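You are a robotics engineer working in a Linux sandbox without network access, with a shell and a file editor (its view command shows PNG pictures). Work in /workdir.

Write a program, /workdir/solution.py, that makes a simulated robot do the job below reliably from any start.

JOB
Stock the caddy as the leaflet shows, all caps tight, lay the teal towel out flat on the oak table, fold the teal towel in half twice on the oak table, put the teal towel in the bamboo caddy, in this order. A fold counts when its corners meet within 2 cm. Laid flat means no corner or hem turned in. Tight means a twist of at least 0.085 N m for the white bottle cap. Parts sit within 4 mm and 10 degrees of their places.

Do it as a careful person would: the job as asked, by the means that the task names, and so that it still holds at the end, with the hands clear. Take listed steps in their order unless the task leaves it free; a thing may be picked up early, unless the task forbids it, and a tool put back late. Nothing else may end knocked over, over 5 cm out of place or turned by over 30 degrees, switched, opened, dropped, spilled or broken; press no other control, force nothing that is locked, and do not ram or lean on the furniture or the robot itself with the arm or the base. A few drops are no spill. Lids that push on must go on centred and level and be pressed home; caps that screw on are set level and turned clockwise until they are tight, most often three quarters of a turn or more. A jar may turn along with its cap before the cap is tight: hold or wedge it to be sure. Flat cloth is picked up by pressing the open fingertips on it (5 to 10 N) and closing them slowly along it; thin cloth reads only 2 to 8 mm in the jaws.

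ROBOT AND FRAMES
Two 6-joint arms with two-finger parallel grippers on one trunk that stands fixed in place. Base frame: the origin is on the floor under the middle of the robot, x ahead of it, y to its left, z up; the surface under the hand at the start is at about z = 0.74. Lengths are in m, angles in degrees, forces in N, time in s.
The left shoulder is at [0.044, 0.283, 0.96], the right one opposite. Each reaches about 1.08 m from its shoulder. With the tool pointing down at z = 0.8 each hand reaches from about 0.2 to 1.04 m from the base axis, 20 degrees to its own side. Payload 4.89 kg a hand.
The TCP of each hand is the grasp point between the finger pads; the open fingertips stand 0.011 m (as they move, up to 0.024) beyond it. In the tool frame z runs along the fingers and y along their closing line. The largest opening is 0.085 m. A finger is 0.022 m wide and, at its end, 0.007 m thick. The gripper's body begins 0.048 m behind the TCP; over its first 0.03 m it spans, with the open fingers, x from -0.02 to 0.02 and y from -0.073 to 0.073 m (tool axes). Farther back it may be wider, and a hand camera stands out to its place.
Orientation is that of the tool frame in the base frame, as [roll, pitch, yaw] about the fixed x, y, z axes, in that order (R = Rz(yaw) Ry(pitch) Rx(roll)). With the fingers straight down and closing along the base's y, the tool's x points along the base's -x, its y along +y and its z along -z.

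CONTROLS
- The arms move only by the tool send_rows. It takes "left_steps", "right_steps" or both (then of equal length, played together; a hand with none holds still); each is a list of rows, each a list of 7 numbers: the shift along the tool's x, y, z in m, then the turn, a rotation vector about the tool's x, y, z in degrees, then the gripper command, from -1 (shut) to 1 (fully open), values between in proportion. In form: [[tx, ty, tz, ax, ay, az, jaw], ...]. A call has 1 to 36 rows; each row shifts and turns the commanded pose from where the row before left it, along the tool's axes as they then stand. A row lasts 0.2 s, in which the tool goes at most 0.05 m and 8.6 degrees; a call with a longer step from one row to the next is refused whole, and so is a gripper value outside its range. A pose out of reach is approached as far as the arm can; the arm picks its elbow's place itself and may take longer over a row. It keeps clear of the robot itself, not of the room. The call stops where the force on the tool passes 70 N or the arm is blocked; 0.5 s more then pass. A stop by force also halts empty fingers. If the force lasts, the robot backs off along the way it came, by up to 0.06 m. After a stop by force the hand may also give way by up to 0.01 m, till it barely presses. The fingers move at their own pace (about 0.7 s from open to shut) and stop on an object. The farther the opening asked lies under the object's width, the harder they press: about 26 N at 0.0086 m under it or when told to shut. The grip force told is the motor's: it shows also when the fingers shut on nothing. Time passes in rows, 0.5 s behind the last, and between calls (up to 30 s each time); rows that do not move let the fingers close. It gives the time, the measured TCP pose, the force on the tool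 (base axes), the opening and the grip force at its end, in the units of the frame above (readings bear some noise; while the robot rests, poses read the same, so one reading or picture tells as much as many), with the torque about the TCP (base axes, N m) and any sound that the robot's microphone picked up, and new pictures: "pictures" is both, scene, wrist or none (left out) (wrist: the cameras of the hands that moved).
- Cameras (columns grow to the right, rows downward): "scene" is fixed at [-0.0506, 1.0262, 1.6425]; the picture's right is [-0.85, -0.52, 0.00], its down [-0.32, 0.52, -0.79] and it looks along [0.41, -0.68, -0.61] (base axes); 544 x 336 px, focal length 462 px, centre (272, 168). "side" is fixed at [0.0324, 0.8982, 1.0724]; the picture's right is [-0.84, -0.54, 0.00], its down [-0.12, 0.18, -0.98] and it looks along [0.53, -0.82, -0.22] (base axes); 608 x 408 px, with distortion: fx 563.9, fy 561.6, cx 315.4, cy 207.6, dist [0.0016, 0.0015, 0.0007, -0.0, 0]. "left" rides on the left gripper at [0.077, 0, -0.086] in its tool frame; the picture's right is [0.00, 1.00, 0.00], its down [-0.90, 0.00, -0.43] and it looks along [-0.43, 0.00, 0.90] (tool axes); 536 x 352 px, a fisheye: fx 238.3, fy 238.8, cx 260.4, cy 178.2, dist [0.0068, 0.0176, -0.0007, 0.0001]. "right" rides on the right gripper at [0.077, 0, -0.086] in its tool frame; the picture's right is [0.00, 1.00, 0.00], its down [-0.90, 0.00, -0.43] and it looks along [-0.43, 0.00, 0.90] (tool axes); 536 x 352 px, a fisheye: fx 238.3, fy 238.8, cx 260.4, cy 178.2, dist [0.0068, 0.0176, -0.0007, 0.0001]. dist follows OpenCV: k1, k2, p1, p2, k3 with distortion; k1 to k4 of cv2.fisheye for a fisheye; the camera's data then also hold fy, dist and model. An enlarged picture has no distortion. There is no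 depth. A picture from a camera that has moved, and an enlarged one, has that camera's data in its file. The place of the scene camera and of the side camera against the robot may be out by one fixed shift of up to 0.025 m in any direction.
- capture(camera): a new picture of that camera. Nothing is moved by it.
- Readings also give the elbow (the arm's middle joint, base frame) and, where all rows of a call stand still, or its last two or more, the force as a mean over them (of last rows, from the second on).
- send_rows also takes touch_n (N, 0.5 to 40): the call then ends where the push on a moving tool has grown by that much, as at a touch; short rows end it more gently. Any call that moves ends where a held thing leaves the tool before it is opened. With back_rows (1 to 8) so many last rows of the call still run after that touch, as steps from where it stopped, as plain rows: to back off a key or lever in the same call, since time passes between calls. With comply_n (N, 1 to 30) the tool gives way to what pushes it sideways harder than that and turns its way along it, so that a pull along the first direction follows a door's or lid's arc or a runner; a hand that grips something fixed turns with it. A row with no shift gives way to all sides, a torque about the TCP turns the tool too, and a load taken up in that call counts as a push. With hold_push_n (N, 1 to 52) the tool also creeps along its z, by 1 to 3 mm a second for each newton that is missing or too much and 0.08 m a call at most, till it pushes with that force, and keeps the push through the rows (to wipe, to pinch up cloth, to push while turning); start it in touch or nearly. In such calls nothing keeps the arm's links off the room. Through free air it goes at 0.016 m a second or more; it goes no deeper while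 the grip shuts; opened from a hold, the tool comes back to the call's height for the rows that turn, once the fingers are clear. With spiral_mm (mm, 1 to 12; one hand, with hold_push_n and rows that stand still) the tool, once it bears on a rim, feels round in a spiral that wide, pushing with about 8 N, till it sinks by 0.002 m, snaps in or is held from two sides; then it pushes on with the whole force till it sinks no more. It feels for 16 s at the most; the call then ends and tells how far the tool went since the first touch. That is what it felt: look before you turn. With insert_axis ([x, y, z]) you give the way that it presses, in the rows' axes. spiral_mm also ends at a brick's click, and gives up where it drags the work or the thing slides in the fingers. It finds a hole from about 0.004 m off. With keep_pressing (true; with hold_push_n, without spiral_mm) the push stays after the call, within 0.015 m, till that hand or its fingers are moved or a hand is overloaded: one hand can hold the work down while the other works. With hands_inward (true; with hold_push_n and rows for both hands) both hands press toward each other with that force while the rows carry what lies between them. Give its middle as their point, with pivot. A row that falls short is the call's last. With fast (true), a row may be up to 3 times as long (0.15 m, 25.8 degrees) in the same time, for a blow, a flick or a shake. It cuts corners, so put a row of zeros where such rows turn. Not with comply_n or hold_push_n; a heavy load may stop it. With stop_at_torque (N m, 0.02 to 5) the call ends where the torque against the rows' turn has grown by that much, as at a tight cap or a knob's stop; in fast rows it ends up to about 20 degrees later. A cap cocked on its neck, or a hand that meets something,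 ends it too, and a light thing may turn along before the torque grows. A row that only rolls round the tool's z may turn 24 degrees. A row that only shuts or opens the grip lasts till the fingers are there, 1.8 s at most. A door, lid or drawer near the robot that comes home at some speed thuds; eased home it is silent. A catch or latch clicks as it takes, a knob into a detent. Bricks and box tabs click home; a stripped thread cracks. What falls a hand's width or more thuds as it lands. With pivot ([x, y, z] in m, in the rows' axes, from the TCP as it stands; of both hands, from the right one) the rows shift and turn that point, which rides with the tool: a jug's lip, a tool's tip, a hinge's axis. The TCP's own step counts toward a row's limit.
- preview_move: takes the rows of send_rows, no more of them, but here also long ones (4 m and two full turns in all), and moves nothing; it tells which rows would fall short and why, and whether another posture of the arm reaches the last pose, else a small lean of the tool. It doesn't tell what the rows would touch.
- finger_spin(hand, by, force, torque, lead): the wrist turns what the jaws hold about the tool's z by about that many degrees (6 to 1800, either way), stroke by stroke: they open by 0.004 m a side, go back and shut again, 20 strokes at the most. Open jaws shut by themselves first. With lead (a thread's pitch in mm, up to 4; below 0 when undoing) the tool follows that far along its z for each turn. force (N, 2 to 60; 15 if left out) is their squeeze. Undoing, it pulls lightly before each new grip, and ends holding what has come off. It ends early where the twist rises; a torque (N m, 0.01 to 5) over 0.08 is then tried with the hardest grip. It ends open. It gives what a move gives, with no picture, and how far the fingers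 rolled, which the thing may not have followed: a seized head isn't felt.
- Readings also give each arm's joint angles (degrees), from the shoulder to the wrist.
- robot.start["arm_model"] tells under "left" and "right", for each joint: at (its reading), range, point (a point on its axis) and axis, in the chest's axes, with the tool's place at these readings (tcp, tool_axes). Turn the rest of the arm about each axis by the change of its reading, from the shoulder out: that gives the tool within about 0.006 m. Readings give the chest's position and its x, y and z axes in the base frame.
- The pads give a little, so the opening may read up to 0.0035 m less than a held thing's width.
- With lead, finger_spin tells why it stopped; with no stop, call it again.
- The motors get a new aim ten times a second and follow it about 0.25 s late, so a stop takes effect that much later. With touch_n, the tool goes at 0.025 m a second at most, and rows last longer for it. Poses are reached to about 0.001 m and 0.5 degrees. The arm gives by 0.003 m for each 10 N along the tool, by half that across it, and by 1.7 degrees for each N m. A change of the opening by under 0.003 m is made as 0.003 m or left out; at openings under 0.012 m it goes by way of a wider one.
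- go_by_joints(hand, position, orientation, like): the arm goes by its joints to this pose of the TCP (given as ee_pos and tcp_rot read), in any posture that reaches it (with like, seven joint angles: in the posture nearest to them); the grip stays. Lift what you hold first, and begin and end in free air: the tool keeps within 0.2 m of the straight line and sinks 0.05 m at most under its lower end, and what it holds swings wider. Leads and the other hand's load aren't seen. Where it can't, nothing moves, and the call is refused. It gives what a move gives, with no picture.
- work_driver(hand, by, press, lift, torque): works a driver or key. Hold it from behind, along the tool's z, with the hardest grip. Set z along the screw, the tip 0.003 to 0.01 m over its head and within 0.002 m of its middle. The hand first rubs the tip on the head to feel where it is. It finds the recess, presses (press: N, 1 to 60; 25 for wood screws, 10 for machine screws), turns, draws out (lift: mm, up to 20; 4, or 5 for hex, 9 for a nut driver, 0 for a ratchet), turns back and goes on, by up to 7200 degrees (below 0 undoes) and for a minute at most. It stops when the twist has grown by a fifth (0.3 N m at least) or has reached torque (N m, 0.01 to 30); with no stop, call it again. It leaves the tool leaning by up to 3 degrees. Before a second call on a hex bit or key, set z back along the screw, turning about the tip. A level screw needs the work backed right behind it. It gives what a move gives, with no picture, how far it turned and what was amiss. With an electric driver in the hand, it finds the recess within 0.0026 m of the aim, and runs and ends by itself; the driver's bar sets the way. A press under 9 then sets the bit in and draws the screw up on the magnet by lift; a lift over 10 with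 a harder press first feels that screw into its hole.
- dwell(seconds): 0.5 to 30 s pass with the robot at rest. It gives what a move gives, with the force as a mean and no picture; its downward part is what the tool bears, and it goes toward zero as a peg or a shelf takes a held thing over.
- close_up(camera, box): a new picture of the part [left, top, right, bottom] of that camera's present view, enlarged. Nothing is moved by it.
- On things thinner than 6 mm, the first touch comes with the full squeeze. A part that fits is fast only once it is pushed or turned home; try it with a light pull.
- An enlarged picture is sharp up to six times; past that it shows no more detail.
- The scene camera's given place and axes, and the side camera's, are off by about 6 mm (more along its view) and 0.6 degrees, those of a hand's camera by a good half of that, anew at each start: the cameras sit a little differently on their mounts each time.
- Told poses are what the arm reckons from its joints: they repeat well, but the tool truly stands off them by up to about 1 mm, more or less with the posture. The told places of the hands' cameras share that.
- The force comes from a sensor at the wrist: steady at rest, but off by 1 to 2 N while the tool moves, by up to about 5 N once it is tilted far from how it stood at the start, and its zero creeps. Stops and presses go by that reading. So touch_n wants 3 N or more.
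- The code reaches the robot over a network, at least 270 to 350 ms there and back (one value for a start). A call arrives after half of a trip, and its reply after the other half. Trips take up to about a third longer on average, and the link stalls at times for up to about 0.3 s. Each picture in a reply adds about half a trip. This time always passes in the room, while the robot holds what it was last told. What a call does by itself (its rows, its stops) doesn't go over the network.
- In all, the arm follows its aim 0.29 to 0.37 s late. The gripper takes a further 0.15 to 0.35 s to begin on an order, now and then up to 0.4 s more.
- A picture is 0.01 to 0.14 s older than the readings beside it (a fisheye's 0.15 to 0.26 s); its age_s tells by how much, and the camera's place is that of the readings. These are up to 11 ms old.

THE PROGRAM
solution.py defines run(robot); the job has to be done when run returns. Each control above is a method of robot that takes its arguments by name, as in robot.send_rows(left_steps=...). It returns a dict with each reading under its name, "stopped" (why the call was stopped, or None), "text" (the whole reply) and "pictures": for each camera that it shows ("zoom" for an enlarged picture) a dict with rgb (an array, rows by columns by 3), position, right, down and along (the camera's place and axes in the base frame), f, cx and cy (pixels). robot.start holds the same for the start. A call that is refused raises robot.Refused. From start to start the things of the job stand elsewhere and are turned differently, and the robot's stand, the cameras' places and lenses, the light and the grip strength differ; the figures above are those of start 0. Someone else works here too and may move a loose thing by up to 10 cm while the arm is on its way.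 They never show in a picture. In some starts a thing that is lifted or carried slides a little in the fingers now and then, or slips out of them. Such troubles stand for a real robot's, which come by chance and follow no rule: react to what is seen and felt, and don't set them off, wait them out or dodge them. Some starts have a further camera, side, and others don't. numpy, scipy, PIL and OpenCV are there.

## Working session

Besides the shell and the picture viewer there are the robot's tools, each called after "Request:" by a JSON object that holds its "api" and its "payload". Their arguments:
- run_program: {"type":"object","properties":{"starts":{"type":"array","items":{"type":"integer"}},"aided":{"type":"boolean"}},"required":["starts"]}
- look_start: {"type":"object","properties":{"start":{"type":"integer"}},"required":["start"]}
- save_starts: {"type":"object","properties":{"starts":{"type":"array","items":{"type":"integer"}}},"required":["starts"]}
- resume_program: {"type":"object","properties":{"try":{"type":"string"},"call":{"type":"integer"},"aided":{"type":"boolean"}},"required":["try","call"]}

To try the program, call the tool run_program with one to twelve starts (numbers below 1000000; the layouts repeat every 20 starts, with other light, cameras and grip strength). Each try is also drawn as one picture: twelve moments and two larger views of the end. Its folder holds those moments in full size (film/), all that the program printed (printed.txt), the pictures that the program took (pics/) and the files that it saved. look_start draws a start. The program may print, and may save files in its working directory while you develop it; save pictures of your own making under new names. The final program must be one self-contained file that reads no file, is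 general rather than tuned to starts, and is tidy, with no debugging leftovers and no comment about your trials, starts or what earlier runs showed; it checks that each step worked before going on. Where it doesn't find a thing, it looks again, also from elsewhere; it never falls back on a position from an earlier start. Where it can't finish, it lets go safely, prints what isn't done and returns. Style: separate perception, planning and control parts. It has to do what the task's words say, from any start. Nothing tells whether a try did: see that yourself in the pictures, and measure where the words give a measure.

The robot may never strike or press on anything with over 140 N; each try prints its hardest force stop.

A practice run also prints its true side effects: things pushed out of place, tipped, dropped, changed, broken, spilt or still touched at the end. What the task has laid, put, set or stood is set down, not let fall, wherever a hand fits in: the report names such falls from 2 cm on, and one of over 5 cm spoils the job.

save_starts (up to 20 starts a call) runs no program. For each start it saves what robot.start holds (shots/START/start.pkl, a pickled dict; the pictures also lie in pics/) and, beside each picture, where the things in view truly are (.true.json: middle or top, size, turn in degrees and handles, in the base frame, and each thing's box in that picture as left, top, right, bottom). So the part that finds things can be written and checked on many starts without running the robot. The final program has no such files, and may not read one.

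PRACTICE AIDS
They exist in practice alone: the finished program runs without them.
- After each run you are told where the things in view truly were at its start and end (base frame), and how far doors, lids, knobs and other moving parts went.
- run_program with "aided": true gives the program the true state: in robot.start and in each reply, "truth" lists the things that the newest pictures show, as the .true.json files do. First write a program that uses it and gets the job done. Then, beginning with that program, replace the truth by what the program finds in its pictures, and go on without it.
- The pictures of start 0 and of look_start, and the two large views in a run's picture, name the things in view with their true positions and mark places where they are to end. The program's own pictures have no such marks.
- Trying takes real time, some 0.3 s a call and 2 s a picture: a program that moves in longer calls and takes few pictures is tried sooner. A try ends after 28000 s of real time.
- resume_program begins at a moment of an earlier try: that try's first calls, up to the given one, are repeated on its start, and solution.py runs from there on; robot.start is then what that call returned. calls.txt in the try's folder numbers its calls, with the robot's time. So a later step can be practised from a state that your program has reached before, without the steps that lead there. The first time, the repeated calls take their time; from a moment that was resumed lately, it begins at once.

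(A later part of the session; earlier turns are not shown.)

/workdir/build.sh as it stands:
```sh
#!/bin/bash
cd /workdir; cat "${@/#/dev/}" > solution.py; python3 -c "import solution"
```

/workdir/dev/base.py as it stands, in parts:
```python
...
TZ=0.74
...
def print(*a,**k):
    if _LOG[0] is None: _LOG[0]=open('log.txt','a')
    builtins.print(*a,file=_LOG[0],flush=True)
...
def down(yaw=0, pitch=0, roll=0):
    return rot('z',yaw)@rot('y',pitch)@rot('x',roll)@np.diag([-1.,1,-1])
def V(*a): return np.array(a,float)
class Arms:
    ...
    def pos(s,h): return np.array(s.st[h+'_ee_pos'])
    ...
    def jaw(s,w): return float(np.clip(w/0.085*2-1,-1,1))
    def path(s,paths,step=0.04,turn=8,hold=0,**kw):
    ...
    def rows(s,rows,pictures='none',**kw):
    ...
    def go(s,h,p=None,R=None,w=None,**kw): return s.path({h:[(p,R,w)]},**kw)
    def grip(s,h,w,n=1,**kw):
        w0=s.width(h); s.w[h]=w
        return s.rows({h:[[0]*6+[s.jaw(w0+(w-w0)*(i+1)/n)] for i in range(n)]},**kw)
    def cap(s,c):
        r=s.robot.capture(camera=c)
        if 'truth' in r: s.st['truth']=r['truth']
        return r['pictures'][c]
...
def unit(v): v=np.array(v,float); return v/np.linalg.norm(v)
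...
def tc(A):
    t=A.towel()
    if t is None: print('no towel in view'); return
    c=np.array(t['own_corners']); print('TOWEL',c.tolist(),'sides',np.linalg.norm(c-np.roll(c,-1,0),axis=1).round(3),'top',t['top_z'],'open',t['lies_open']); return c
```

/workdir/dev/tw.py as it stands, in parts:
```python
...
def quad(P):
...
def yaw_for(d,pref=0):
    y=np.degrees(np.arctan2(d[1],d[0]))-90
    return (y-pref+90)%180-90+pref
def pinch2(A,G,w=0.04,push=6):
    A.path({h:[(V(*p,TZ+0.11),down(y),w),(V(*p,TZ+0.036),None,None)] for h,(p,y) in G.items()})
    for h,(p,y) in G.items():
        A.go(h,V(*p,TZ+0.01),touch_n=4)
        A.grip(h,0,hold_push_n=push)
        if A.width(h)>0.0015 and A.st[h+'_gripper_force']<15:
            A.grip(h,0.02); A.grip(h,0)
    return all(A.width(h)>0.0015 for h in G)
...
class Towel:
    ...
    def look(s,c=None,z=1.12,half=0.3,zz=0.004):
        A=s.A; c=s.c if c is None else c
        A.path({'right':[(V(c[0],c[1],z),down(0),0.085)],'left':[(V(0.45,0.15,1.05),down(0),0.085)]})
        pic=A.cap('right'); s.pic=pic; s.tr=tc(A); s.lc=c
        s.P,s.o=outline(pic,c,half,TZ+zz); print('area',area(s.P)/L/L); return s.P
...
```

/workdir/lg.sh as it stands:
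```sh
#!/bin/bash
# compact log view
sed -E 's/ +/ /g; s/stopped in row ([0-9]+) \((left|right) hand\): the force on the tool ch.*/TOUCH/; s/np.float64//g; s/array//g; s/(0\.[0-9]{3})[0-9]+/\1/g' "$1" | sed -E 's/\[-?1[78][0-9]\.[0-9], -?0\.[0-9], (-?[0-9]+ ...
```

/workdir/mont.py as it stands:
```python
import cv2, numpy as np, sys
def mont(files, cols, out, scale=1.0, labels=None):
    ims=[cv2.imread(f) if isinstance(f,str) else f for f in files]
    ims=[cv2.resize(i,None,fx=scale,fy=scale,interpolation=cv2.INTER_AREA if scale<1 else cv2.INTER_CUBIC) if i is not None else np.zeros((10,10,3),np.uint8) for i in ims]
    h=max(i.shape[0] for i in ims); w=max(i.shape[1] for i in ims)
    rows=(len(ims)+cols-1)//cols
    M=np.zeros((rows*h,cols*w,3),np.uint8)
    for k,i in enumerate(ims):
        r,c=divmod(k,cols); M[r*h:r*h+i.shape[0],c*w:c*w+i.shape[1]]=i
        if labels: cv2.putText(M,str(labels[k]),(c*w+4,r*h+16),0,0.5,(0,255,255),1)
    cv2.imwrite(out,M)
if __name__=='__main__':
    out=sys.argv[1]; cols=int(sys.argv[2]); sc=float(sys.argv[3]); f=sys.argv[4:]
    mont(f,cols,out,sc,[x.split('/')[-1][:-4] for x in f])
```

```bash
cd /workdir && ./lg.sh runs/011_start0/log.txt
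```

```text
 [2/2] left [0.651 0.239 0.929] y179 F[0.7, -0.4, 1.0] w0.050 g0.0 
 brush [0.652, 0.24, 0.787] 0 -131.0 [0.74, 0.834] []
 [4/7] left [0.652 0.239 0.800] y180 F[0.3, -0.1, 0.5] w0.050 g0.0 
 [6/11] left [0.652 0.239 0.800] y180 F[0.2, 0.1, 0.4] w0.025 g24.1 
 brush [0.652, 0.239, 0.787] 0 -131.0 [0.74, 0.834] []
 [9/17] left [0.651 0.240 0.929] y180 F[-0.3, 0.3, -0.3] w0.025 g24.1 
 brush [0.651, 0.24, 0.917] 0 -131.0 [0.87, 0.964] []
 [12/27] left [0.532 0.105 0.931 ] y-90 F[-0.4, 0.4, 0.0] w0.025 g24.1 
 [14/30] left [0.532 0.104 0.839] y-90 F[0.3, 0.7, 0.2] w0.025 g24.4 
 brush [0.533, 0.103, 0.826] 0 -41.0 [0.779, 0.873] []
 [16/35] left [0.533 0.105 0.829] y-90 F[0.0, 0.3, -1.0] w0.025 g24.5 TOUCH
 brush [0.533, 0.104, 0.817] 0 -41.0 [0.77, 0.864] []
 [18/40] left [0.533 0.105 0.829] y-90 F[0.1, -0.3, -0.7] w0.040 g0.0 
 [19/42] left [0.532 0.105 0.930] y-90 F[0.0, -0.1, 0.0] w0.040 g0.1 
 brush [0.533, 0.105, 0.797] 0 -44.0 [0.75, 0.844] []
 [23/49] left [0.702 0.429 0.928] y-179 F[0.6, -0.1, 0.0] w0.079 g0.0 
 jar [0.704, 0.429, 0.773] 0 -92.0 [0.74, 0.806] []
 [26/54] left [0.704 0.428 0.795 ] y-179 F[0.7, 0.3, 0.3] w0.079 g0.1 
 [28/59] left [0.704 0.429 0.795] y-179 F[0.2, 0.2, 0.4] w0.055 g24.9 
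 jar [0.704, 0.429, 0.773] 0 -92.0 [0.74, 0.806] []
 [30/65] left [0.703 0.428 0.929] y-179 F[0.5, 0.4, -1.3] w0.055 g25.9 
 jar [0.703, 0.428, 0.907] 0 -92.0 [0.874, 0.94] []
 [34/74] left [0.533 0.175 0.930] y-90 F[-0.4, -0.1, -0.8] w0.055 g26.2 
 [36/78] left [0.533 0.175 0.834] y-90 F[0.1, 0.7, -1.5] w0.055 g25.1 
 jar [0.534, 0.175, 0.812] 0 -2.0 [0.779, 0.845] []
 [39/85] left [0.533 0.175 0.805] y-90 F[0.8, 0.4, 0.3] w0.055 g25.6 TOUCH
 jar [0.533, 0.174, 0.783] 0 -2.0 [0.75, 0.816] []
 [41/89] left [0.533 0.175 0.805] y-90 F[0.7, 0.4, 0.0] w0.071 g0.1 
 [42/92] left [0.531 0.174 0.929] y-90 F[0.0, -0.8, 0.2] w0.071 g0.1 
 jar [0.533, 0.174, 0.783] 0 -2.0 [0.75, 0.816] []
 [46/99] left [0.654 0.315 0.930] y-179 F[0.3, -0.1, 0.2] w0.071 g0.1 
 bottle [0.655, 0.315, 0.791] 0 -21.0 [0.74, 0.842] []
 [48/103] left [0.654 0.315 0.808] y-179 F[0.7, 0.1, 1.1] w0.071 g0.1 
 [51/108] left [0.655 0.315 0.808 ] y-179 F[0.0, 0.1, 1.3] w0.041 g25.3 
 bottle [0.655, 0.315, 0.791] 0 -21.0 [0.74, 0.842] []
 [54/112] left [0.654 0.314 0.930] y-179 F[-0.5, 0.1, -1.4] w0.041 g25.6 
 bottle [0.655, 0.315, 0.913] 0 -21.0 [0.862, 0.964] []
 [57/119] left [0.532 0.241 0.929] y-90 F[0.3, -0.2, -0.8] w0.041 g25.2 
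 [59/123] left [0.532 0.240 0.848] y-90 F[1.0, 0.3, -1.6] w0.041 g25.3 
 bottle [0.533, 0.24, 0.831] 0 69.0 [0.78, 0.882] []
 [62/129] left [0.533 0.240 0.818] y-90 F[1.0, 0.0, 0.5] w0.041 g25.6 TOUCH
 bottle [0.534, 0.24, 0.801] 0 69.0 [0.75, 0.852] []
 [64/135] left [0.533 0.240 0.818] y-90 F[0.6, 0.1, -0.1] w0.057 g0.0 
 [65/137] left [0.532 0.241 0.929] y-90 F[-0.4, -0.2, 0.3] w0.057 g0.1 
 bottle [0.534, 0.24, 0.801] 0 69.0 [0.75, 0.852] []
 [69/144] left [0.340 0.320 0.929] y-179 F[0.8, 0.2, -0.4] w0.05 g0.0 
 cover [0.341, 0.321, 0.753] 0 -180.0 [0.74, 0.767] []
 [72/148] left [0.341 0.321 0.770] y-179 F[0.6, -0.1, -0.3] w0.05 g0.0 
 [74/153] left [0.341 0.321 0.770] y-179 F[0.8, -0.4, 0.2] w0.026 g26.1 
 cover [0.341, 0.321, 0.754] 0 -180.0 [0.74, 0.767] []
 [76/159] left [0.341 0.32 0.929] y-179 F[0.3, 0.4, -0.1] w0.026 g25.5 
 cover [0.342, 0.32, 0.913] 0 -180.0 [0.899, 0.926] []
 [80/166] left [0.532 0.104 0.929] y-90 F[-0.2, 0.1, 0.4] w0.026 g25.8 
 [82/170] left [0.533 0.105 0.884] y-90 F[0.4, -0.4, 0.7] w0.026 g25.4 
 cover [0.533, 0.105, 0.868] 0 -91.0 [0.854, 0.881] []
 brush [0.533, 0.105, 0.797] 0 -44.0 [0.75, 0.844] []
 [84/177] left [0.533 0.105 0.856] y-90 F[0.4, 0.9, 1.6] w0.026 g25.8 TOUCH
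 cover [0.534, 0.104, 0.84] 0 -91.0 [0.826, 0.854] []
 brush [0.533, 0.105, 0.797] 0 -44.0 [0.75, 0.844] []
 [87/183] left [0.533 0.105 0.856] y-90 F[1.1, 0.3, 7.0] w0.026 g26.2 
 cover [0.533, 0.104, 0.84] 0 -91.0 [0.826, 0.853] []
 brush [0.533, 0.105, 0.797] 0 -44.0 [0.75, 0.844] []
 [89/190] left [0.533 0.104 0.855] y-90 F[-0.2, 1.4, 15.0] w0.026 g25.9 heard: snap
 TEXT heard: snap
 cover [0.534, 0.104, 0.839] 0 -91.0 [0.825, 0.852] []
 brush [0.534, 0.104, 0.797] 0 -44.0 [0.75, 0.844] []
 [91/198] left [0.533 0.104 0.855] y-90 F[-0.5, 1.1, 23.3] w0.026 g25.9 
 cover [0.534, 0.104, 0.839] 0 -91.0 [0.825, 0.852] []
 brush [0.534, 0.104, 0.797] 0 -44.0 [0.75, 0.844] []
 [94/204] left [0.533 0.104 0.854] y-90 F[0.9, 0.1, 0.0] w0.042 g0.1 
 [95/206] left [0.532 0.105 0.920] y-90 F[0.1, 0.3, -0.6] w0.042 g0.0 
 cover [0.534, 0.104, 0.839] 0 -91.0 [0.825, 0.852] []
 brush [0.534, 0.104, 0.797] 0 -44.0 [0.75, 0.844] []
 [99/212] left [0.536 0.360 0.93 ] y-179 F[0.5, 0.4, 0.1] w0.079 g0.0 
 lid [0.537, 0.36, 0.747] 0 -105.0 [0.74, 0.754] []
 [101/217] left [0.536 0.359 0.763] y-179 F[0.6, -0.1, 0.9] w0.079 g0.1 
 [104/222] left [0.536 0.359 0.763] y-179 F[0.4, -0.2, 0.9] w0.057 g26.0 
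 lid [0.537, 0.36, 0.747] 0 -105.0 [0.74, 0.754] []
 [107/228] left [0.537 0.359 0.929] y-179 F[0.1, -0.5, -0.3] w0.057 g26.0 
 lid [0.538, 0.359, 0.913] 0 -105.0 [0.906, 0.92] []
 [110/235] left [0.533 0.174 0.929] y-90 F[0.4, 1.1, -0.3] w0.057 g25.2 
 [112/237] left [0.534 0.173 0.848] y-90 F[1.1, 0.0, -0.5] w0.057 g26.3 
 lid [0.534, 0.174, 0.832] 0 -15.0 [0.825, 0.84] []
 jar [0.534, 0.174, 0.783] 0 -2.0 [0.75, 0.816] []
 [114/243] left [0.534 0.173 0.832] y-90 F[-0.2, -0.5, 1.7] w0.057 g26.0 TOUCH
 lid [0.534, 0.174, 0.816] 0 -15.0 [0.809, 0.824] []
 jar [0.534, 0.174, 0.783] 0 -2.0 [0.75, 0.816] []
 [116/248] left [0.534 0.173 0.832] y-90 F[-1.2, -0.2, 7.4] w0.057 g25.7 
 lid [0.534, 0.174, 0.816] 0 -15.0 [0.809, 0.823] []
 jar [0.534, 0.174, 0.783] 0 -2.0 [0.75, 0.816] []
 [119/255] left [0.534 0.173 0.831] y-90 F[-2.7, 0.6, 15.2] w0.057 g25.4 heard: snap
 TEXT heard: snap
 lid [0.534, 0.174, 0.815] 0 -15.0 [0.808, 0.822] []
 jar [0.534, 0.174, 0.783] 0 -2.0 [0.75, 0.816] []
 [121/259] left [0.534 0.173 0.826] y-90 F[-2.0, -0.5, 18.8] w0.057 g25.7 
 lid [0.535, 0.174, 0.815] 0 -15.0 [0.808, 0.822] []
 jar [0.535, 0.174, 0.783] 0 -2.0 [0.75, 0.816] []
 [124/265] left [0.534 0.173 0.826] y-90 F[0.9, -0.1, 0.2] w0.073 g0.1 
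 [125/267] left [0.533 0.174 0.921] y-90 F[0.9, 0.6, -0.3] w0.073 g0.0 
 lid [0.535, 0.174, 0.815] 0 -15.0 [0.808, 0.822] []
 jar [0.535, 0.174, 0.783] 0 -2.0 [0.75, 0.816] []
 [129/272] left [0.651 0.099 0.930] y-180 F[0.5, 0.3, 0.2] w0.050 g0.1 
 cap [0.651, 0.1, 0.749] 0 -39.0 [0.74, 0.758] []
 [132/277] left [0.651 0.101 0.766] y179 F[0.6, 0.0, 0.9] w0.05 g0.1 
 [134/281] left [0.651 0.101 0.766] y-180 F[0.7, 0.2, 0.9] w0.024 g25.8 
 cap [0.651, 0.101, 0.749] 0 -38.0 [0.74, 0.758] []
 [136/287] left [0.650 0.099 0.929] y-180 F[0.6, 0.6, 0.2] w0.024 g25.5 
 cap [0.651, 0.099, 0.913] 0 -38.0 [0.904, 0.922] []
 [140/295] left [0.534 0.239 0.929] y-90 F[0.1, 0.4, -0.4] w0.024 g25.9 
 [141/298] left [0.534 0.239 0.888] y-90 F[0.8, 0.3, 0.4] w0.024 g25.7 
 cap [0.534, 0.239, 0.871] 0 52.0 [0.862, 0.88] []
 bottle [0.534, 0.24, 0.801] 0 69.0 [0.75, 0.852] []
 [143/303] left [0.534 0.24 0.877] y-90 F[-0.1, 0.2, -1.8] w0.024 g26.2 TOUCH
 cap [0.534, 0.24, 0.86] 0 52.0 [0.851, 0.869] []
 bottle [0.534, 0.24, 0.807] 0 68.0 [0.756, 0.858] []
 [146/311] left [0.534 0.240 0.870] y174 F[-1.7, -1.0, 9.3] w0.024 g26.0 
[-0.09, 0.11, 0.04] [5.3, 13.1, 0.0, 118.8, 132.2, 89.8, -0.6]
 cap [0.535, 0.24, 0.853] 0 -44.0 [0.844, 0.862] []
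 bottle [0.535, 0.24, 0.801] 0 50.0 [0.75, 0.852] []
 [149/320] left [0.534 0.239 0.869] y77 F[-1.8, 0.7, 9.4] w0.024 g25.8 
[-0.21, 0.25, 0.03] [5.6, 13.3, 0.0, 118.7, 132.1, 90.1, -96.7]
 cap [0.535, 0.24, 0.852] 0 -140.0 [0.843, 0.861] []
 bottle [0.535, 0.24, 0.801] 0 50.0 [0.75, 0.852] []
```

```bash
cd /workdir && tail -5 runs/011_start0/calls.txt && cat > dev/exp.py <<'E'
N=dict(bottle='micellar water bottle',jar='cotton pad jar',brush='face brush',cap='white bottle cap',lid='bamboo jar lid',cover='brush cover')
def run(robot):
    A=Arms(robot); h='left'; K={}
    def upd():
        for t in A.st.get('truth',[]):
            if 'centre' in t: K[t['name']]=t
    def show(*ns):
        A.cap(h); upd()
        for n in ns: t=K[N[n]]; print('   ',n,t['centre'],t['tilt'],t['yaw'],t['foot_top_z'],[ (k,v) for k,v in t.items() if k not in('name','centre','tilt','yaw','foot_top_z','size','box')])
    z0=A.pos(h)[2]
    for push in (10,14,17):
        A.grip(h,0.036); A.rows({h:[[0]*5+[-24,A.jaw(0.036)]]*5}); A.go(h,V(*A.pos(h)[:2],z0)); A.grip(h,0)
        A.rows({h:[[0]*6+[-1]]*3},hold_push_n=push); print(A.st['left_wrist_torque'])
        for k in range(3):
            r=A.rows({h:[[0]*5+[8,-1]]*5},hold_push_n=push,stop_at_torque=0.13); print(A.st['left_wrist_torque'],A.st['left_joint angles']); show('cap','bottle')
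            if r['stopped']: print(r['text'])
E
./build.sh base.py exp.py
```

```text
105 143.6 s capture
106 146.3 s send_rows
107 146.6 s capture
108 149.2 s send_rows
109 149.5 s capture
```

Request:
{"api": "resume_program", "payload": {"try": "011_start0", "call": 109, "aided": true}}

```text
start 0: the program ran to its end; ended at 195 s after 33 calls; force stops 0; side effects: spa cap is still touched; picture: runs/012_start0/film.png
truly, at the start (base frame, m): micellar water bottle middle [0.655, 0.315, 0.791], turned -21.0 degrees; cotton pad jar middle [0.704, 0.429, 0.773], turned -92.0 degrees; face brush middle [0.652, 0.24, 0.787], turned -131.0 degrees; white bottle cap middle [0.651, 0.1, 0.749], turned -39.0 degrees; bamboo jar lid middle [0.537, 0.36, 0.747], turned -105.0 degrees; brush cover middle [0.341, 0.321, 0.753], turned -180.0 degrees; teal towel middle [0.502, -0.344, 0.758], its own corners [[0.534, -0.282, 0.743], [0.533, -0.4, 0.743], [0.441, -0.49, 0.743], [0.466, -0.247, 0.743]], 40% lying open; oak table top [0.588, 0.03, 0.74], turned -90.0 degrees; bamboo caddy top [0.388, 0.175, 0.75], turned -90.0 degrees; bamboo caddy middle [0.428, 0.175, 0.756], turned -90.0 degrees; leaflet middle [0.807, 0.152, 0.873], turned -89.0 degrees; purple colour pan middle [0.473, 0.545, 0.745], turned -90.0 degrees; dust cover middle [0.553, 0.545, 0.745], turned -90.0 degrees
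truly, at the end (base frame, m): micellar water bottle middle [0.535, 0.24, 0.801], turned 47.0 degrees; cotton pad jar middle [0.535, 0.174, 0.783], turned -2.0 degrees; face brush middle [0.534, 0.104, 0.797], turned -44.0 degrees; white bottle cap middle [0.535, 0.24, 0.849], turned -139.0 degrees; bamboo jar lid middle [0.535, 0.174, 0.815], turned -15.0 degrees; brush cover middle [0.534, 0.104, 0.839], turned -91.0 degrees; teal towel middle [0.502, -0.344, 0.758], its own corners [[0.534, -0.282, 0.743], [0.533, -0.4, 0.743], [0.441, -0.49, 0.743], [0.466, -0.247, 0.743]], 40% lying open; oak table top [0.588, 0.03, 0.74], turned -90.0 degrees; bamboo caddy top [0.388, 0.175, 0.75], turned -90.0 degrees; bamboo caddy middle [0.428, 0.175, 0.756], turned -90.0 degrees; leaflet middle [0.807, 0.152, 0.873], turned -89.0 degrees; dust cover middle [0.553, 0.545, 0.745], turned -90.0 degrees; purple colour pan middle [0.473, 0.545, 0.745], turned -90.0 degrees; orange colour pan middle [0.393, 0.545, 0.745], turned -90.0 degrees; dust cover middle [0.318, 0.545, 0.745], turned -90.0 degrees; dust cover middle [0.553, 0.62, 0.745], turned -90.0 degrees
```

```bash
cd /workdir && ./lg.sh runs/012_start0/log.txt
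```

```text
 [151/3] left [0.534 0.239 0.869] y77 F[0.1, 0.5, -0.2] w0.036 g0.0 
 [153/6] left [0.534 0.240 0.865] y-161 F[0.3, -0.5, -0.3] w0.036 g0.1 
 [154/7] left [0.534 0.240 0.869] y-162 F[0.1, -0.1, -0.8] w0.036 g0.0 
 [156/10] left [0.534 0.240 0.869] y-162 F[0.3, -0.1, -0.7] w0.024 g25.1 
 [158/13] left [0.534 0.240 0.869] y-162 F[-2.4, 0.5, 11.6] w0.024 g26.3 
[0.05, 0.11, 0.01]
 [160/19] left [0.534 0.24 0.869] y158 F[-2.2, 0.4, 11.8] w0.024 g25.8 
[-0.17, 0.05, 0.04] [5.5, 13.3, 0.0, 118.9, 132.6, 90.1, -16.5]
 cap [0.535, 0.24, 0.852] 0 180.0 [0.843, 0.861] []
 bottle [0.535, 0.24, 0.801] 0 49.0 [0.75, 0.852] []
 [162/26] left [0.534 0.240 0.868] y118 F[-1.5, -0.1, 9.3] w0.024 g25.8 
[-0.12, 0.07, 0.03] [5.4, 13.4, 0.0, 118.8, 132.4, 89.9, -56.3]
 cap [0.535, 0.24, 0.852] 0 140.0 [0.843, 0.861] []
 bottle [0.535, 0.24, 0.801] 0 49.0 [0.75, 0.852] []
 [164/32] left [0.534 0.24 0.868] y78 F[-2.0, 0.6, 10.1] w0.024 g25.9 
[0.0, 0.11, 0.04] [5.5, 13.4, 0.0, 118.8, 132.4, 90.1, -96.4]
 cap [0.535, 0.24, 0.851] 0 100.0 [0.842, 0.86] []
 bottle [0.535, 0.24, 0.801] 0 49.0 [0.75, 0.852] []
 [167/38] left [0.534 0.24 0.868] y78 F[0.3, 0.0, 0.1] w0.035 g0.0 
 [169/41] left [0.534 0.24 0.864] y-162 F[1.0, 0.6, 0.2] w0.035 g0.1 
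 [170/42] left [0.534 0.24 0.869] y-162 F[0.8, 0.2, 0.0] w0.035 g0.0 
 [171/45] left [0.534 0.239 0.869] y-161 F[0.7, 0.1, 0.4] w0.024 g26.1 
 [173/48] left [0.534 0.240 0.869] y-162 F[-1.9, -0.9, 14.6] w0.024 g26.0 
[-0.03, 0.11, 0.01]
 [175/54] left [0.534 0.240 0.869 ] y158 F[-1.6, 0.1, 14.4] w0.024 g25.5 
[-0.18, 0.13, 0.03] [5.4, 13.3, 0.0, 119.0, 132.8, 90.0, -16.6]
 cap [0.535, 0.24, 0.851] 0 60.0 [0.842, 0.86] []
 bottle [0.535, 0.24, 0.801] 0 48.0 [0.75, 0.852] []
 [177/62] left [0.534 0.24 0.868] y118 F[-1.4, -0.4, 12.3] w0.024 g26.0 
[0.08, 0.23, 0.03] [5.4, 13.4, 0.0, 118.8, 132.5, 89.9, -56.4]
 cap [0.535, 0.24, 0.851] 0 20.0 [0.842, 0.86] []
 bottle [0.535, 0.24, 0.801] 0 48.0 [0.75, 0.852] []
 [180/70] left [0.534 0.24 0.868] y77 F[-1.5, -0.9, 13.9] w0.024 g25.7 
[-0.02, 0.19, 0.03] [5.5, 13.4, 0.0, 118.9, 132.7, 90.1, -96.6]
 cap [0.535, 0.24, 0.85] 0 -21.0 [0.841, 0.859] []
 bottle [0.535, 0.24, 0.801] 0 48.0 [0.75, 0.852] []
 [182/75] left [0.534 0.24 0.868] y77 F[0.8, 0.1, -0.5] w0.035 g0.2 
 [184/77] left [0.534 0.240 0.862] y-161 F[1.4, 0.0, 0.2] w0.035 g0.0 
 [185/78] left [0.534 0.240 0.869] y-162 F[0.3, 0.1, 0.2] w0.035 g0.1 
 [187/80] left [0.534 0.240 0.869] y-162 F[0.5, 0.1, 0.2] w0.024 g25.8 
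 [188/84] left [0.534 0.240 0.869] y-162 F[-3.6, 0.7, 17.8] w0.024 g25.9 
[0.08, 0.16, -0.01]
 [190/90] left [0.534 0.240 0.869] y158 F[-2.8, 0.0, 16.5] w0.024 g26.1 
[-0.15, 0.11, 0.02] [5.4, 13.2, 0.0, 119.1, 132.9, 90.0, -16.5]
 cap [0.535, 0.24, 0.85] 0 -60.0 [0.841, 0.859] []
 bottle [0.535, 0.24, 0.801] 0 48.0 [0.75, 0.852] []
 [192/98] left [0.534 0.24 0.868] y118 F[-2.7, 1.3, 17.0] w0.024 g25.6 
[-0.28, 0.16, 0.03] [5.4, 13.4, 0.0, 118.9, 132.6, 90.0, -56.5]
 cap [0.535, 0.24, 0.85] 0 -100.0 [0.841, 0.859] []
 bottle [0.535, 0.24, 0.801] 0 47.0 [0.75, 0.852] []
 [195/106] left [0.534 0.239 0.868] y78 F[-1.7, 2.8, 16.5] w0.024 g25.1 
[-0.07, 0.16, 0.13] [5.5, 13.5, 0.0, 118.8, 132.5, 90.1, -96.4]
 cap [0.535, 0.24, 0.849] 0 -139.0 [0.84, 0.858] []
 bottle [0.535, 0.24, 0.801] 0 47.0 [0.75, 0.852] []
```

```bash
cd /workdir
ls runs/008_start14/ runs/008_start14/pics | tail -30; ls runs/009_start14/pics
```

```text
runs/008_start14/:
calls.txt
film
film.png
log.txt
o01.png
pics
printed.txt
solution.py

runs/008_start14/pics:
070_right.json
070_right.png
072_right.json
072_right.png
087_left.json
087_left.png
087_right.json
087_right.png
089_left.json
089_left.png
089_right.json
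089_right.png
093_right.json
093_right.png
094_right.json
094_right.png
096_right.json
096_right.png
102_right.json
102_right.png
103_left.json
103_left.png
104_right.json
104_right.png
107_right.json
107_right.png
```

```bash
cd /workdir && d=runs/008_start14/pics; python3 mont.py v/a.png 3 1.0 $d/087_right.png $d/089_right.png $d/093_right.png $d/096_right.png $d/107_right.png runs/008_start14/o01.png; ./lg.sh runs/008_start14/log.txt 1 60 230
```

```text
 [126/2] right [ 0.47 -0.351 1.1201] y-179 F[0.0, 0.6, 0.3] w0.085 g0.1 left [0.450 0.149 1.0497] y-179 F[-0.1, 0.3, 0.0] w0.085 g0.0 
TOWEL [[0.634, -0.214, 0.743], [0.643, -0.488, 0.745], [0.355, -0.514, 0.743], [0.343, -0.216, 0.743]] sides [0.274 0.289 0.298 0.291] top 0.76 open 0.96
area 0.926
[[ 0.629 -0.214 ]
 [ 0.338 -0.214]
 [ 0.352 -0.511]
 [ 0.638 -0.484]]
 [131/8] left [ 0.612 -0.231 0.776] y136 F[0.2, 0.2, 0.0] w0.033 g0.1 right [ 0.618 -0.467 0.775] y-131 F[0.2, -0.3, 0.4] w0.034 g0.1 
 [132/12] left [ 0.612 -0.231 0.768 ] y136 F[-0.1, 0.4, 2.2] w0.033 g0.8 TOUCH
 [138/30] left [ 0.612 -0.231 0.768] y135 F[0.2, -1.5, 5.8] w0.003 g6.7 
 [141/38] left [ 0.612 -0.231 0.769] y135 F[0.5, 0.2, 0.4] w0.02 g0.0 
 [147/57] left [ 0.612 -0.231 0.769] y136 F[-0.1, 0.2, 1.4] w0.003 g12.9 
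 [148/63] right [ 0.618 -0.467 0.767] y-131 F[0.1, 0.6, 2.7] w0.034 g0.1 TOUCH
 [154/91] right [ 0.619 -0.468 0.767] y-131 F[-1.4, 0.3, 5.6] w0.005 g9.1 
 [157/102] right [ 0.619 -0.467 0.769 ] y-131 F[-0.5, 0.1, 0.9] w0.019 g0.0 
 [159/114] right [ 0.618 -0.467 0.768] y-131 F[-0.4, 0.4, 0.8] w0.004 g41.3 
TOWEL [[0.623, -0.226, 0.742], [0.632, -0.485, 0.743], [0.357, -0.509, 0.743], [0.352, -0.212, 0.743]] sides [0.259 0.276 0.297 0.271] top 0.753 open 0.98
 [163/136] left [ 0.411 -0.24 0.833] y64 F[0.2, -0.3, 0.0] w0.003 g12.5 right [ 0.422 -0.479 0.830] y-59 F[-0.3, 0.8, -0.5] w0.004 g41.7 
TOWEL [[0.427, -0.231, 0.801], [0.439, -0.472, 0.793], [0.352, -0.51, 0.743], [0.354, -0.213, 0.743]] sides [0.241 0.107 0.297 0.095] top 0.827 open 0.52
 [165/149] left [ 0.364 -0.238 0.779] y46 F[1.3, -1.0, 4.4] w0.003 g13.0 right [ 0.376 -0.484 0.778] y-41 F[0.8, 2.1, 0.8] w0.004 g41.5 
TOWEL [[0.383, -0.235, 0.751], [0.392, -0.47, 0.753], [0.348, -0.51, 0.743], [0.35, -0.214, 0.744]] sides [0.235 0.06 0.296 0.04 ] top 0.772 open 0.49
 [168/164] left [ 0.364 -0.238 0.779 ] y46 F[0.0, 0.5, 0.8] w0.040 g0.0 right [ 0.376 -0.485 0.778] y-41 F[-0.3, 0.1, 0.2] w0.04 g0.1 
TOWEL [[0.395, -0.248, 0.753], [0.398, -0.463, 0.753], [0.351, -0.508, 0.743], [0.362, -0.222, 0.743]] sides [0.215 0.066 0.286 0.043] top 0.773 open 0.48
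 [170/170] left [ 0.364 -0.238 0.847] y46 F[0.3, 0.3, 0.1] w0.040 g0.1 right [ 0.375 -0.484 0.848 ] y-41 F[-0.2, -0.7, -0.3] w0.04 g0.1 
 [174/176] right [ 0.471 -0.351 0.998] y179 F[-0.1, -0.6, -0.3] w0.085 g0.1 left [0.451 0.149 1.0496] y179 F[0.1, -0.3, -0.2] w0.084 g0.2 
TOWEL [[0.333, -0.232, 0.752], [0.343, -0.524, 0.745], [0.35, -0.509, 0.743], [0.357, -0.217, 0.743]] sides [0.292 0.017 0.292 0.03 ] top 0.757 open 0.52
area 0.510[ WARN:0@0.031] global loadsave.cpp:275 findDecoder imread_('runs/008_start14/pics/096_right.png'): can't open/read file: check file path/integrity
[ WARN:0@0.031] global loadsave.cpp:275 findDecoder imread_('runs/008_start14/pics/107_right.png'): can't open/read file: check file path/integrity
```

View /workdir/v/a.png

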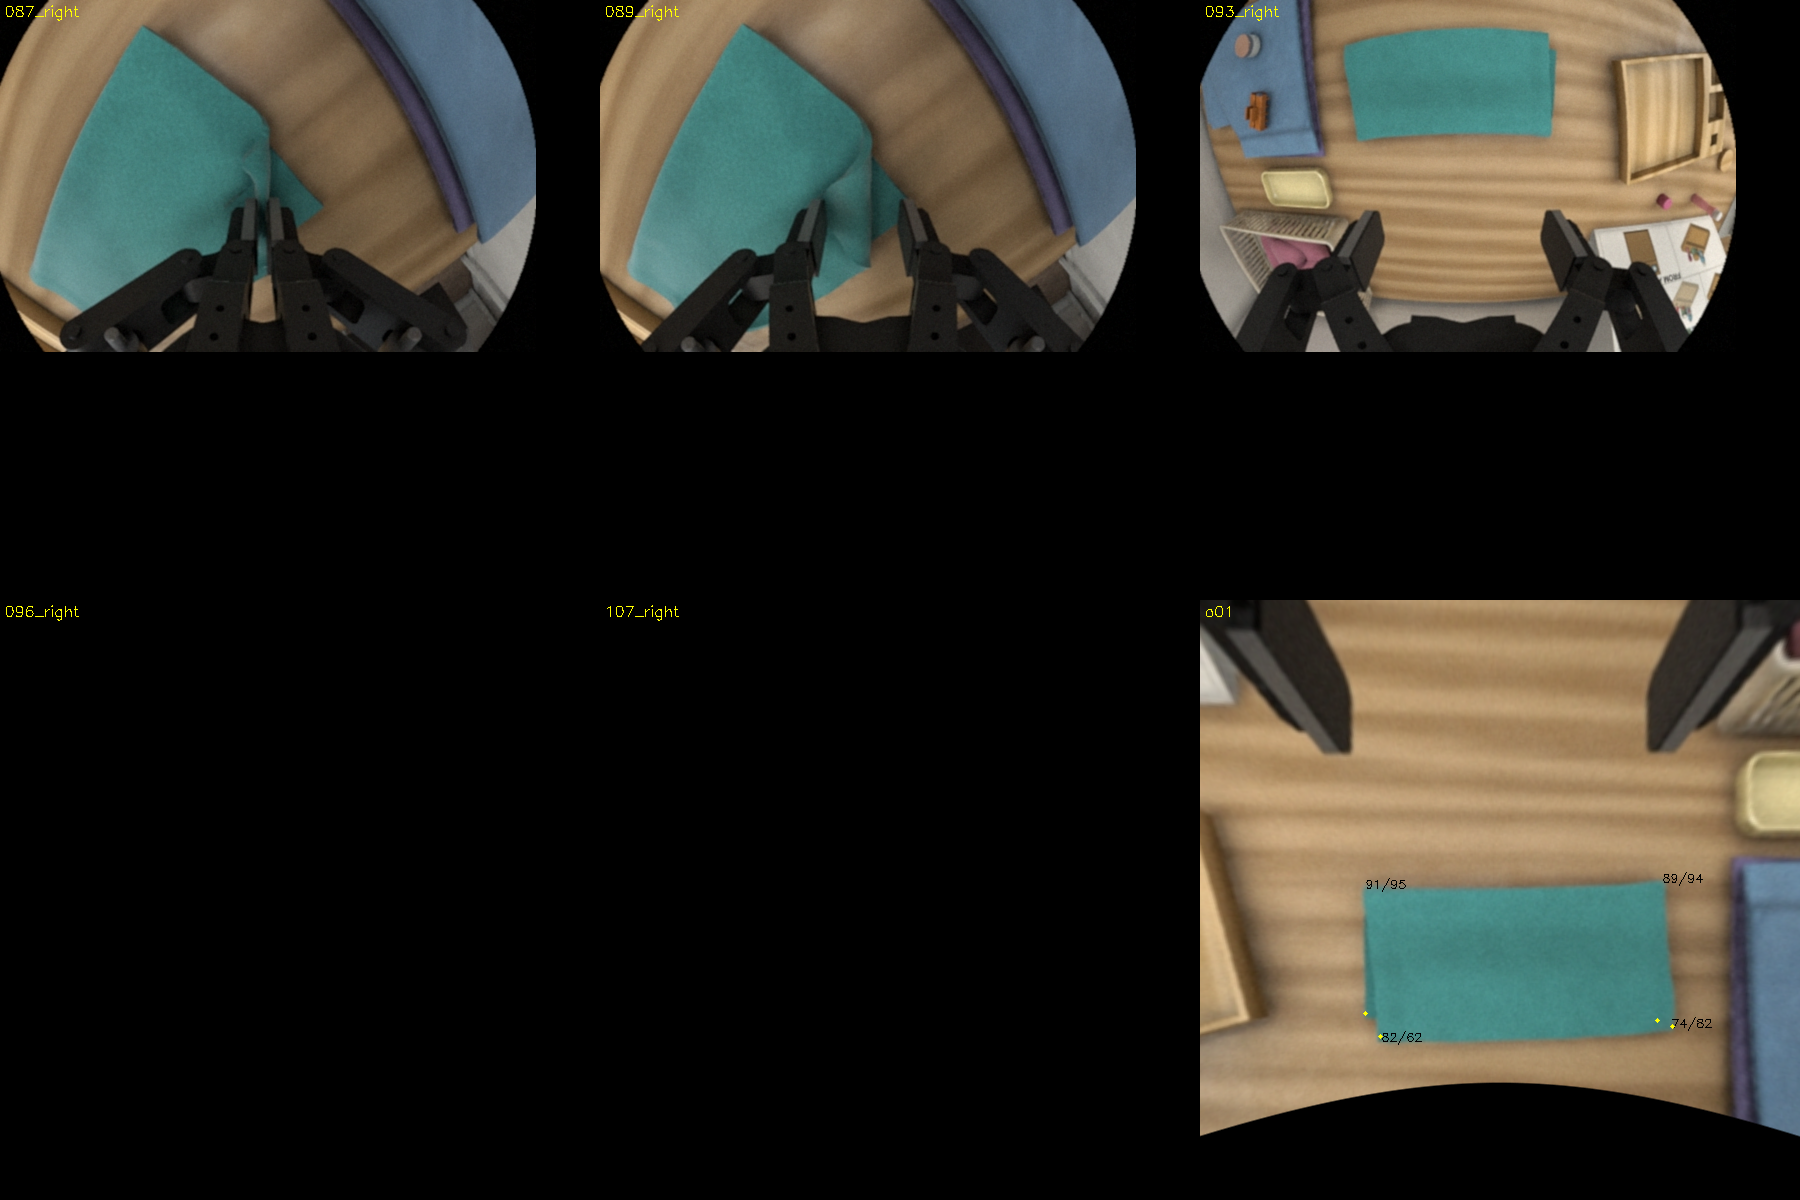

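```bash
cd /workdir && for f in runs/00[2-9]_*/log.txt; do echo -n "$f: "; grep -A1 "force on the tool" $f | grep -v "force on" | grep -oE "^ +\[[0-9]+/[0-9]+\]|w0\.0[0-9]* g[0-9.]+" | paste -sd' ' | sed 's/  */ /g' | cut -c1-420; done; ./lg.sh runs/007_start14/log.txt 1 60 200 | tail -16; ./lg.sh runs/009_start14/log.txt 1 60 200
```

```text
runs/005_start14/log.txt: 
runs/006_start0/log.txt:  [13/42] w0.0067 g13.2 [30/93] w0.0 g20.5 [35/113] w0.0037 g25.3 [66/189] w0.0048 g6.6 [93/241] w0.0041 g25.5
runs/006_start1/log.txt:  [14/44] w0.0072 g11.3 [31/97] w0.0079 g17.0 [38/140] w0.0043 g5.3 [66/232] w0.0036 g29.7 [70/249] w0.0024 g29.8 [102/361] w0.0056 g30.1 [106/376] w0.0048 g29.8
runs/006_start10/log.txt:  [14/43] w0.0065 g19.3 [33/98] w0.0036 g35.8 [37/119] w0.0049 g36.0 [65/211] w0.0043 g35.8 [71/233] w0.004 g35.7 [101/335] w0.0013 g3.1 [106/353] w0.0043 g36.1
runs/006_start14/log.txt:  [11/29] w0.0048 g41.2 [27/78] w0.0045 g41.9 [32/102] w0.0035 g41.3 [65/212] w0.004 g13.9 [69/230] w0.004 g42.3 [98/341] w0.004 g15.2 [106/378] w0.0056 g9.4
runs/006_start2/log.txt:  [13/51] w0.0068 g8.3 [38/111] w0.004 g25.9 [63/159] w0.004 g25.4 [88/205] w0.004 g26.2
runs/006_start4/log.txt:  [10/29] w0.0073 g29.1 [29/87] w0.0047 g38.9 [37/124] w0.0036 g10.7 [66/221] w0.0068 g39.0 [70/246] w0.0 g31.2 [86/292] w0.0047 g38.3 [90/312] w0.0044 g38.4
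runs/007_start14/log.txt:  [136/26] w0.004 g42.4 [141/44] w0.004 g42.6 [164/126] w0.0064 g23.1
runs/008_start14/log.txt:  [138/30] w0.0032 g6.7 [154/91] w0.0056 g9.1
runs/009_start14/log.txt:  [183/24] w0.004 g41.9
 [153/102] left [ 0.347 -0.243 0.844] y-177 F[0.3, 0.0, -0.5] w0.04 g0.0 right [ 0.359 -0.482 0.846] y-177 F[-1.3, 0.3, -0.6] w0.04 g0.1 
 [156/105] right [ 0.470 -0.351 0.999 ] y-179 F[-0.3, 0.1, -0.3] w0.085 g0.1 left [0.450 0.15 1.051 ] y179 F[0.0, 0.5, -0.2] w0.085 g0.1 
TOWEL [[0.36, -0.235, 0.757], [0.372, -0.504, 0.754], [0.339, -0.51, 0.743], [0.338, -0.222, 0.743]] sides [0.269 0.035 0.288 0.029] top 0.772 open 0.43
area 0.420
 [160/111] right [ 0.389 -0.492 0.776] y91 F[-1.2, -0.1, -0.1] w0.045 g0.4 
 [162/116] right [ 0.389 -0.492 0.771] y91 F[-0.2, 0.6, 4.2] w0.045 g0.3 TOUCH
 [164/126] right [ 0.39 -0.493 0.773] y91 F[0.9, -1.2, 6.7] w0.006 g23.1 
 [168/146] right [ 0.381 -0.293 0.834] y91 F[-0.3, -0.1, -0.1] w0.006 g22.7 
TOWEL [[0.359, -0.233, 0.756], [0.376, -0.301, 0.808], [0.38, -0.32, 0.77], [0.34, -0.22, 0.743]] sides [0.087 0.043 0.111 0.026] top 0.822 open 0.2
 [170/158] right [ 0.382 -0.243 0.788] y91 F[-1.1, -2.8, 8.8] w0.006 g22.0 
TOWEL [[0.361, -0.21, 0.751], [0.377, -0.251, 0.762], [0.377, -0.283, 0.764], [0.343, -0.199, 0.744]] sides [0.045 0.032 0.093 0.022] top 0.785 open 0.18
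 [173/173] right [ 0.383 -0.243 0.792] y91 F[1.0, -0.4, 2.9] w0.040 g0.1 
 [174/179] right [ 0.380 -0.243 0.856 ] y91 F[-0.2, -0.2, -0.1] w0.040 g0.1 
 [178/183] right [ 0.470 -0.352 0.999] y179 F[-0.2, 0.6, -0.4] w0.085 g0.1 left [0.449 0.149 1.05 ] y179 F[-0.1, 0.5, 0.0] w0.085 g0.2 
TOWEL [[0.351, -0.209, 0.755], [0.366, -0.251, 0.787], [0.362, -0.284, 0.775], [0.334, -0.199, 0.743]] sides [0.055 0.035 0.095 0.023] top 0.806 open 0.19
area 0.182
 [176/2] right [ 0.419 -0.359 1.0004] y180 F[-0.5, 0.6, -0.1] w0.085 g0.0 left [0.45 0.15 1.0504] y179 F[0.2, -0.2, 0.0] w0.084 g0.0 
TOWEL [[0.333, -0.232, 0.752], [0.343, -0.524, 0.745], [0.35, -0.509, 0.743], [0.357, -0.217, 0.743]] sides [0.292 0.017 0.292 0.03 ] top 0.757 open 0.52
area 0.513
[[ 0.484 -0.213]
 [ 0.328 -0.233]
 [ 0.339 -0.524]
 [ 0.491 -0.516]]
 [179/8] right [ 0.414 -0.502 0.776] y-178 F[-0.3, -0.1, -0.3] w0.040 g0.1 
 [180/14] right [ 0.414 -0.503 0.769 ] y-178 F[-0.3, -0.6, 2.3] w0.040 g0.2 TOUCH
 [183/24] right [ 0.414 -0.502 0.769] y-178 F[-1.1, 0.9, 7.2] w0.004 g41.9 
TOWEL [[0.332, -0.244, 0.751], [0.355, -0.537, 0.753], [0.351, -0.524, 0.743], [0.355, -0.229, 0.743]] sides [0.294 0.017 0.295 0.029] top 0.769 open 0.51
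 [187/45] right [ 0.407 -0.290 0.832] [-130.0, 0.3, -177.7] F[2.2, -2.9, 0.6] w0.004 g42.0 
TOWEL [[0.332, -0.244, 0.751], [0.35, -0.337, 0.813], [0.304, -0.404, 0.743], [0.355, -0.229, 0.743]] sides [0.113 0.107 0.182 0.029] top 0.831 open 0.36
 [189/55] right [ 0.406 -0.241 0.779] [-129.8, -0.2, -178.6] F[2.2, -3.2, 0.0] w0.004 g42.1 
TOWEL [[0.332, -0.244, 0.751], [0.349, -0.283, 0.792], [0.305, -0.379, 0.747], [0.355, -0.229, 0.743]] sides [0.059 0.115 0.158 0.029] top 0.792 open 0.33
 [191/65] right [ 0.407 -0.241 0.78 ] [-129.8, -0.3, -178.8] F[3.2, -2.9, 0.8] w0.024 g0.1 
TOWEL [[0.332, -0.244, 0.751], [0.338, -0.237, 0.772], [0.305, -0.382, 0.747], [0.355, -0.228, 0.743]] sides [0.023 0.151 0.162 0.029] top 0.788 open 0.33
 [193/69] right [ 0.405 -0.188 0.824] [-129.8, -0.2, -178.7] F[2.7, -2.8, 0.5] w0.024 g0.0 
 [195/71] right [ 0.400 -0.289 0.920] y179 F[0.0, 0.0, -0.7] w0.085 g0.0 left [0.449 0.149 1.0504] y179 F[0.2, 0.1, -0.1] w0.084 g0.1 
TOWEL [[0.332, -0.244, 0.75], [0.337, -0.232, 0.76], [0.305, -0.383, 0.747], [0.355, -0.228, 0.743]] sides [0.016 0.155 0.163 0.029] top 0.783 open 0.33
area 0.323
```

```bash
cd /workdir && cat > dev/exp.py <<'E'
def lean(f,deg): return Rot.from_rotvec(V(-f[1],f[0],0)*deg,degrees=True).as_matrix()
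def tip(p,z,R): return V(p[0],p[1],TZ+z)-0.024*R[:,2]
def carry(A,G,E,f,t1,zend,peak=0.115):
    W=[(0.06,0.025,0),(0.18,0.055,.1),(0.38,0.10,.4),(0.58,peak,.7),(0.8,0.08,1)]
    def wp(h,t,z,ta):
        R=lean(f,t1*ta)@down(G[h][1]); return (tip(G[h][0]+(E[h]-G[h][0])*t,z,R),R,None)
    A.path({h:[wp(h,*x) for x in W] for h in G},step=0.02); tc(A)
    A.path({h:[wp(h,1,zend,1)] for h in G},step=0.015,pictures='wrist'); tc(A)
    A.path({h:[(None,None,0.025)] for h in G},pictures='wrist'); tc(A)
    A.path({h:[(A.pos(h)-A.R(h)[:,2]*0.07,None,None)] for h in G})
def run(robot):
    A=Arms(robot); T=Towel(A)
    P=T.look(); C=quad(P)
    o=np.argsort(C[:,0]); near=C[o[:2]]; far=C[o[2:]]; near=near[np.argsort(-near[:,1])]; far=far[np.argsort(-far[:,1])]
    f=unit(near.mean(0)-far.mean(0)); G={}
    for k,h in enumerate(('left','right')):
        G[h]=(far[k]+0.02*f+0.022*unit(far[1-k]-far[k]),yaw_for(f,(-90,90)[k]))
    pinch2(A,G); A.cap('left'); A.cap('right'); c=tc(A)[:,:2]; near=c[[3,2]]
    m=near.mean(0); j=unit(near[0]-near[1]); d=np.linalg.norm(G['left'][0]-G['right'][0])
    E={'left':m+j*d/2-0.038*f,'right':m-j*d/2-0.038*f}
    carry(A,G,E,f,50,0.02)
    P=T.look(V(0.42,-0.36),z=0.95); T.show(); C=quad(P)
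    o=np.argsort(C[:,1]); a=C[o[:2]].mean(0); b=C[o[2:]].mean(0); f=unit(b-a); h='right'
    G={h:(a+0.027*f,yaw_for(f,0))}
    pinch2(A,G,0.04,8); A.cap(h); c1=tc(A); sh=(c1-T.tr)[[0,3],:2].mean(0)
    carry(A,G,{h:b+sh-0.045*f},f,50,0.03)
    P=T.look(V(0.40,-0.29),z=0.9); T.show()
E
./build.sh base.py tw.py exp.py
```

```text
(no output)
```

Request:
{"api": "resume_program", "payload": {"try": "006_start14", "call": 49, "aided": true}}

```text
start 14: the program ran to its end; ended at 174 s after 25 calls; force stops 0; side effects: none; picture: runs/013_start14/film.png
truly, at the start (base frame, m): micellar water bottle middle [0.379, 0.349, 0.791], turned 95.0 degrees; cotton pad jar middle [0.282, 0.269, 0.773], turned 152.0 degrees; face brush middle [0.611, 0.207, 0.787], turned -147.0 degrees; white bottle cap middle [0.292, 0.395, 0.749], turned 94.0 degrees; bamboo jar lid middle [0.508, 0.289, 0.747], turned 109.0 degrees; brush cover middle [0.609, 0.079, 0.753], turned -39.0 degrees; teal towel middle [0.465, -0.381, 0.759], its own corners [[0.486, -0.31, 0.743], [0.504, -0.431, 0.743], [0.421, -0.526, 0.744], [0.418, -0.265, 0.743]], 38% lying open; oak table top [0.538, -0.02, 0.74], turned -90.0 degrees; bamboo caddy top [0.431, 0.007, 0.75], turned 16.0 degrees; leaflet middle [0.767, 0.12, 0.873], turned -90.0 degrees; bamboo caddy middle [0.42, 0.046, 0.756], turned 16.0 degrees; dust cover middle [0.503, 0.495, 0.745], turned -90.0 degrees
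truly, at the end (base frame, m): micellar water bottle middle [0.379, 0.349, 0.791], turned 95.0 degrees; cotton pad jar middle [0.282, 0.269, 0.773], turned 152.0 degrees; face brush middle [0.611, 0.207, 0.787], turned -147.0 degrees; white bottle cap middle [0.292, 0.395, 0.749], turned 94.0 degrees; bamboo jar lid middle [0.508, 0.289, 0.747], turned 109.0 degrees; brush cover middle [0.609, 0.079, 0.753], turned -39.0 degrees; teal towel middle [0.448, -0.299, 0.757], its own corners [[0.414, -0.237, 0.758], [0.454, -0.215, 0.751], [0.364, -0.31, 0.764], [0.358, -0.226, 0.743]], 28% lying open; oak table top [0.538, -0.02, 0.74], turned -90.0 degrees; bamboo caddy top [0.431, 0.007, 0.75], turned 16.0 degrees; bamboo caddy middle [0.42, 0.046, 0.756], turned 16.0 degrees; leaflet middle [0.767, 0.12, 0.873], turned -90.0 degrees; hair claw middle [0.418, -0.68, 0.792], turned -20.0 degrees; cream pot middle [0.308, -0.69, 0.785], turned -90.0 degrees; yellow dish middle [0.573, -0.67, 0.751], turned -90.0 degrees
```

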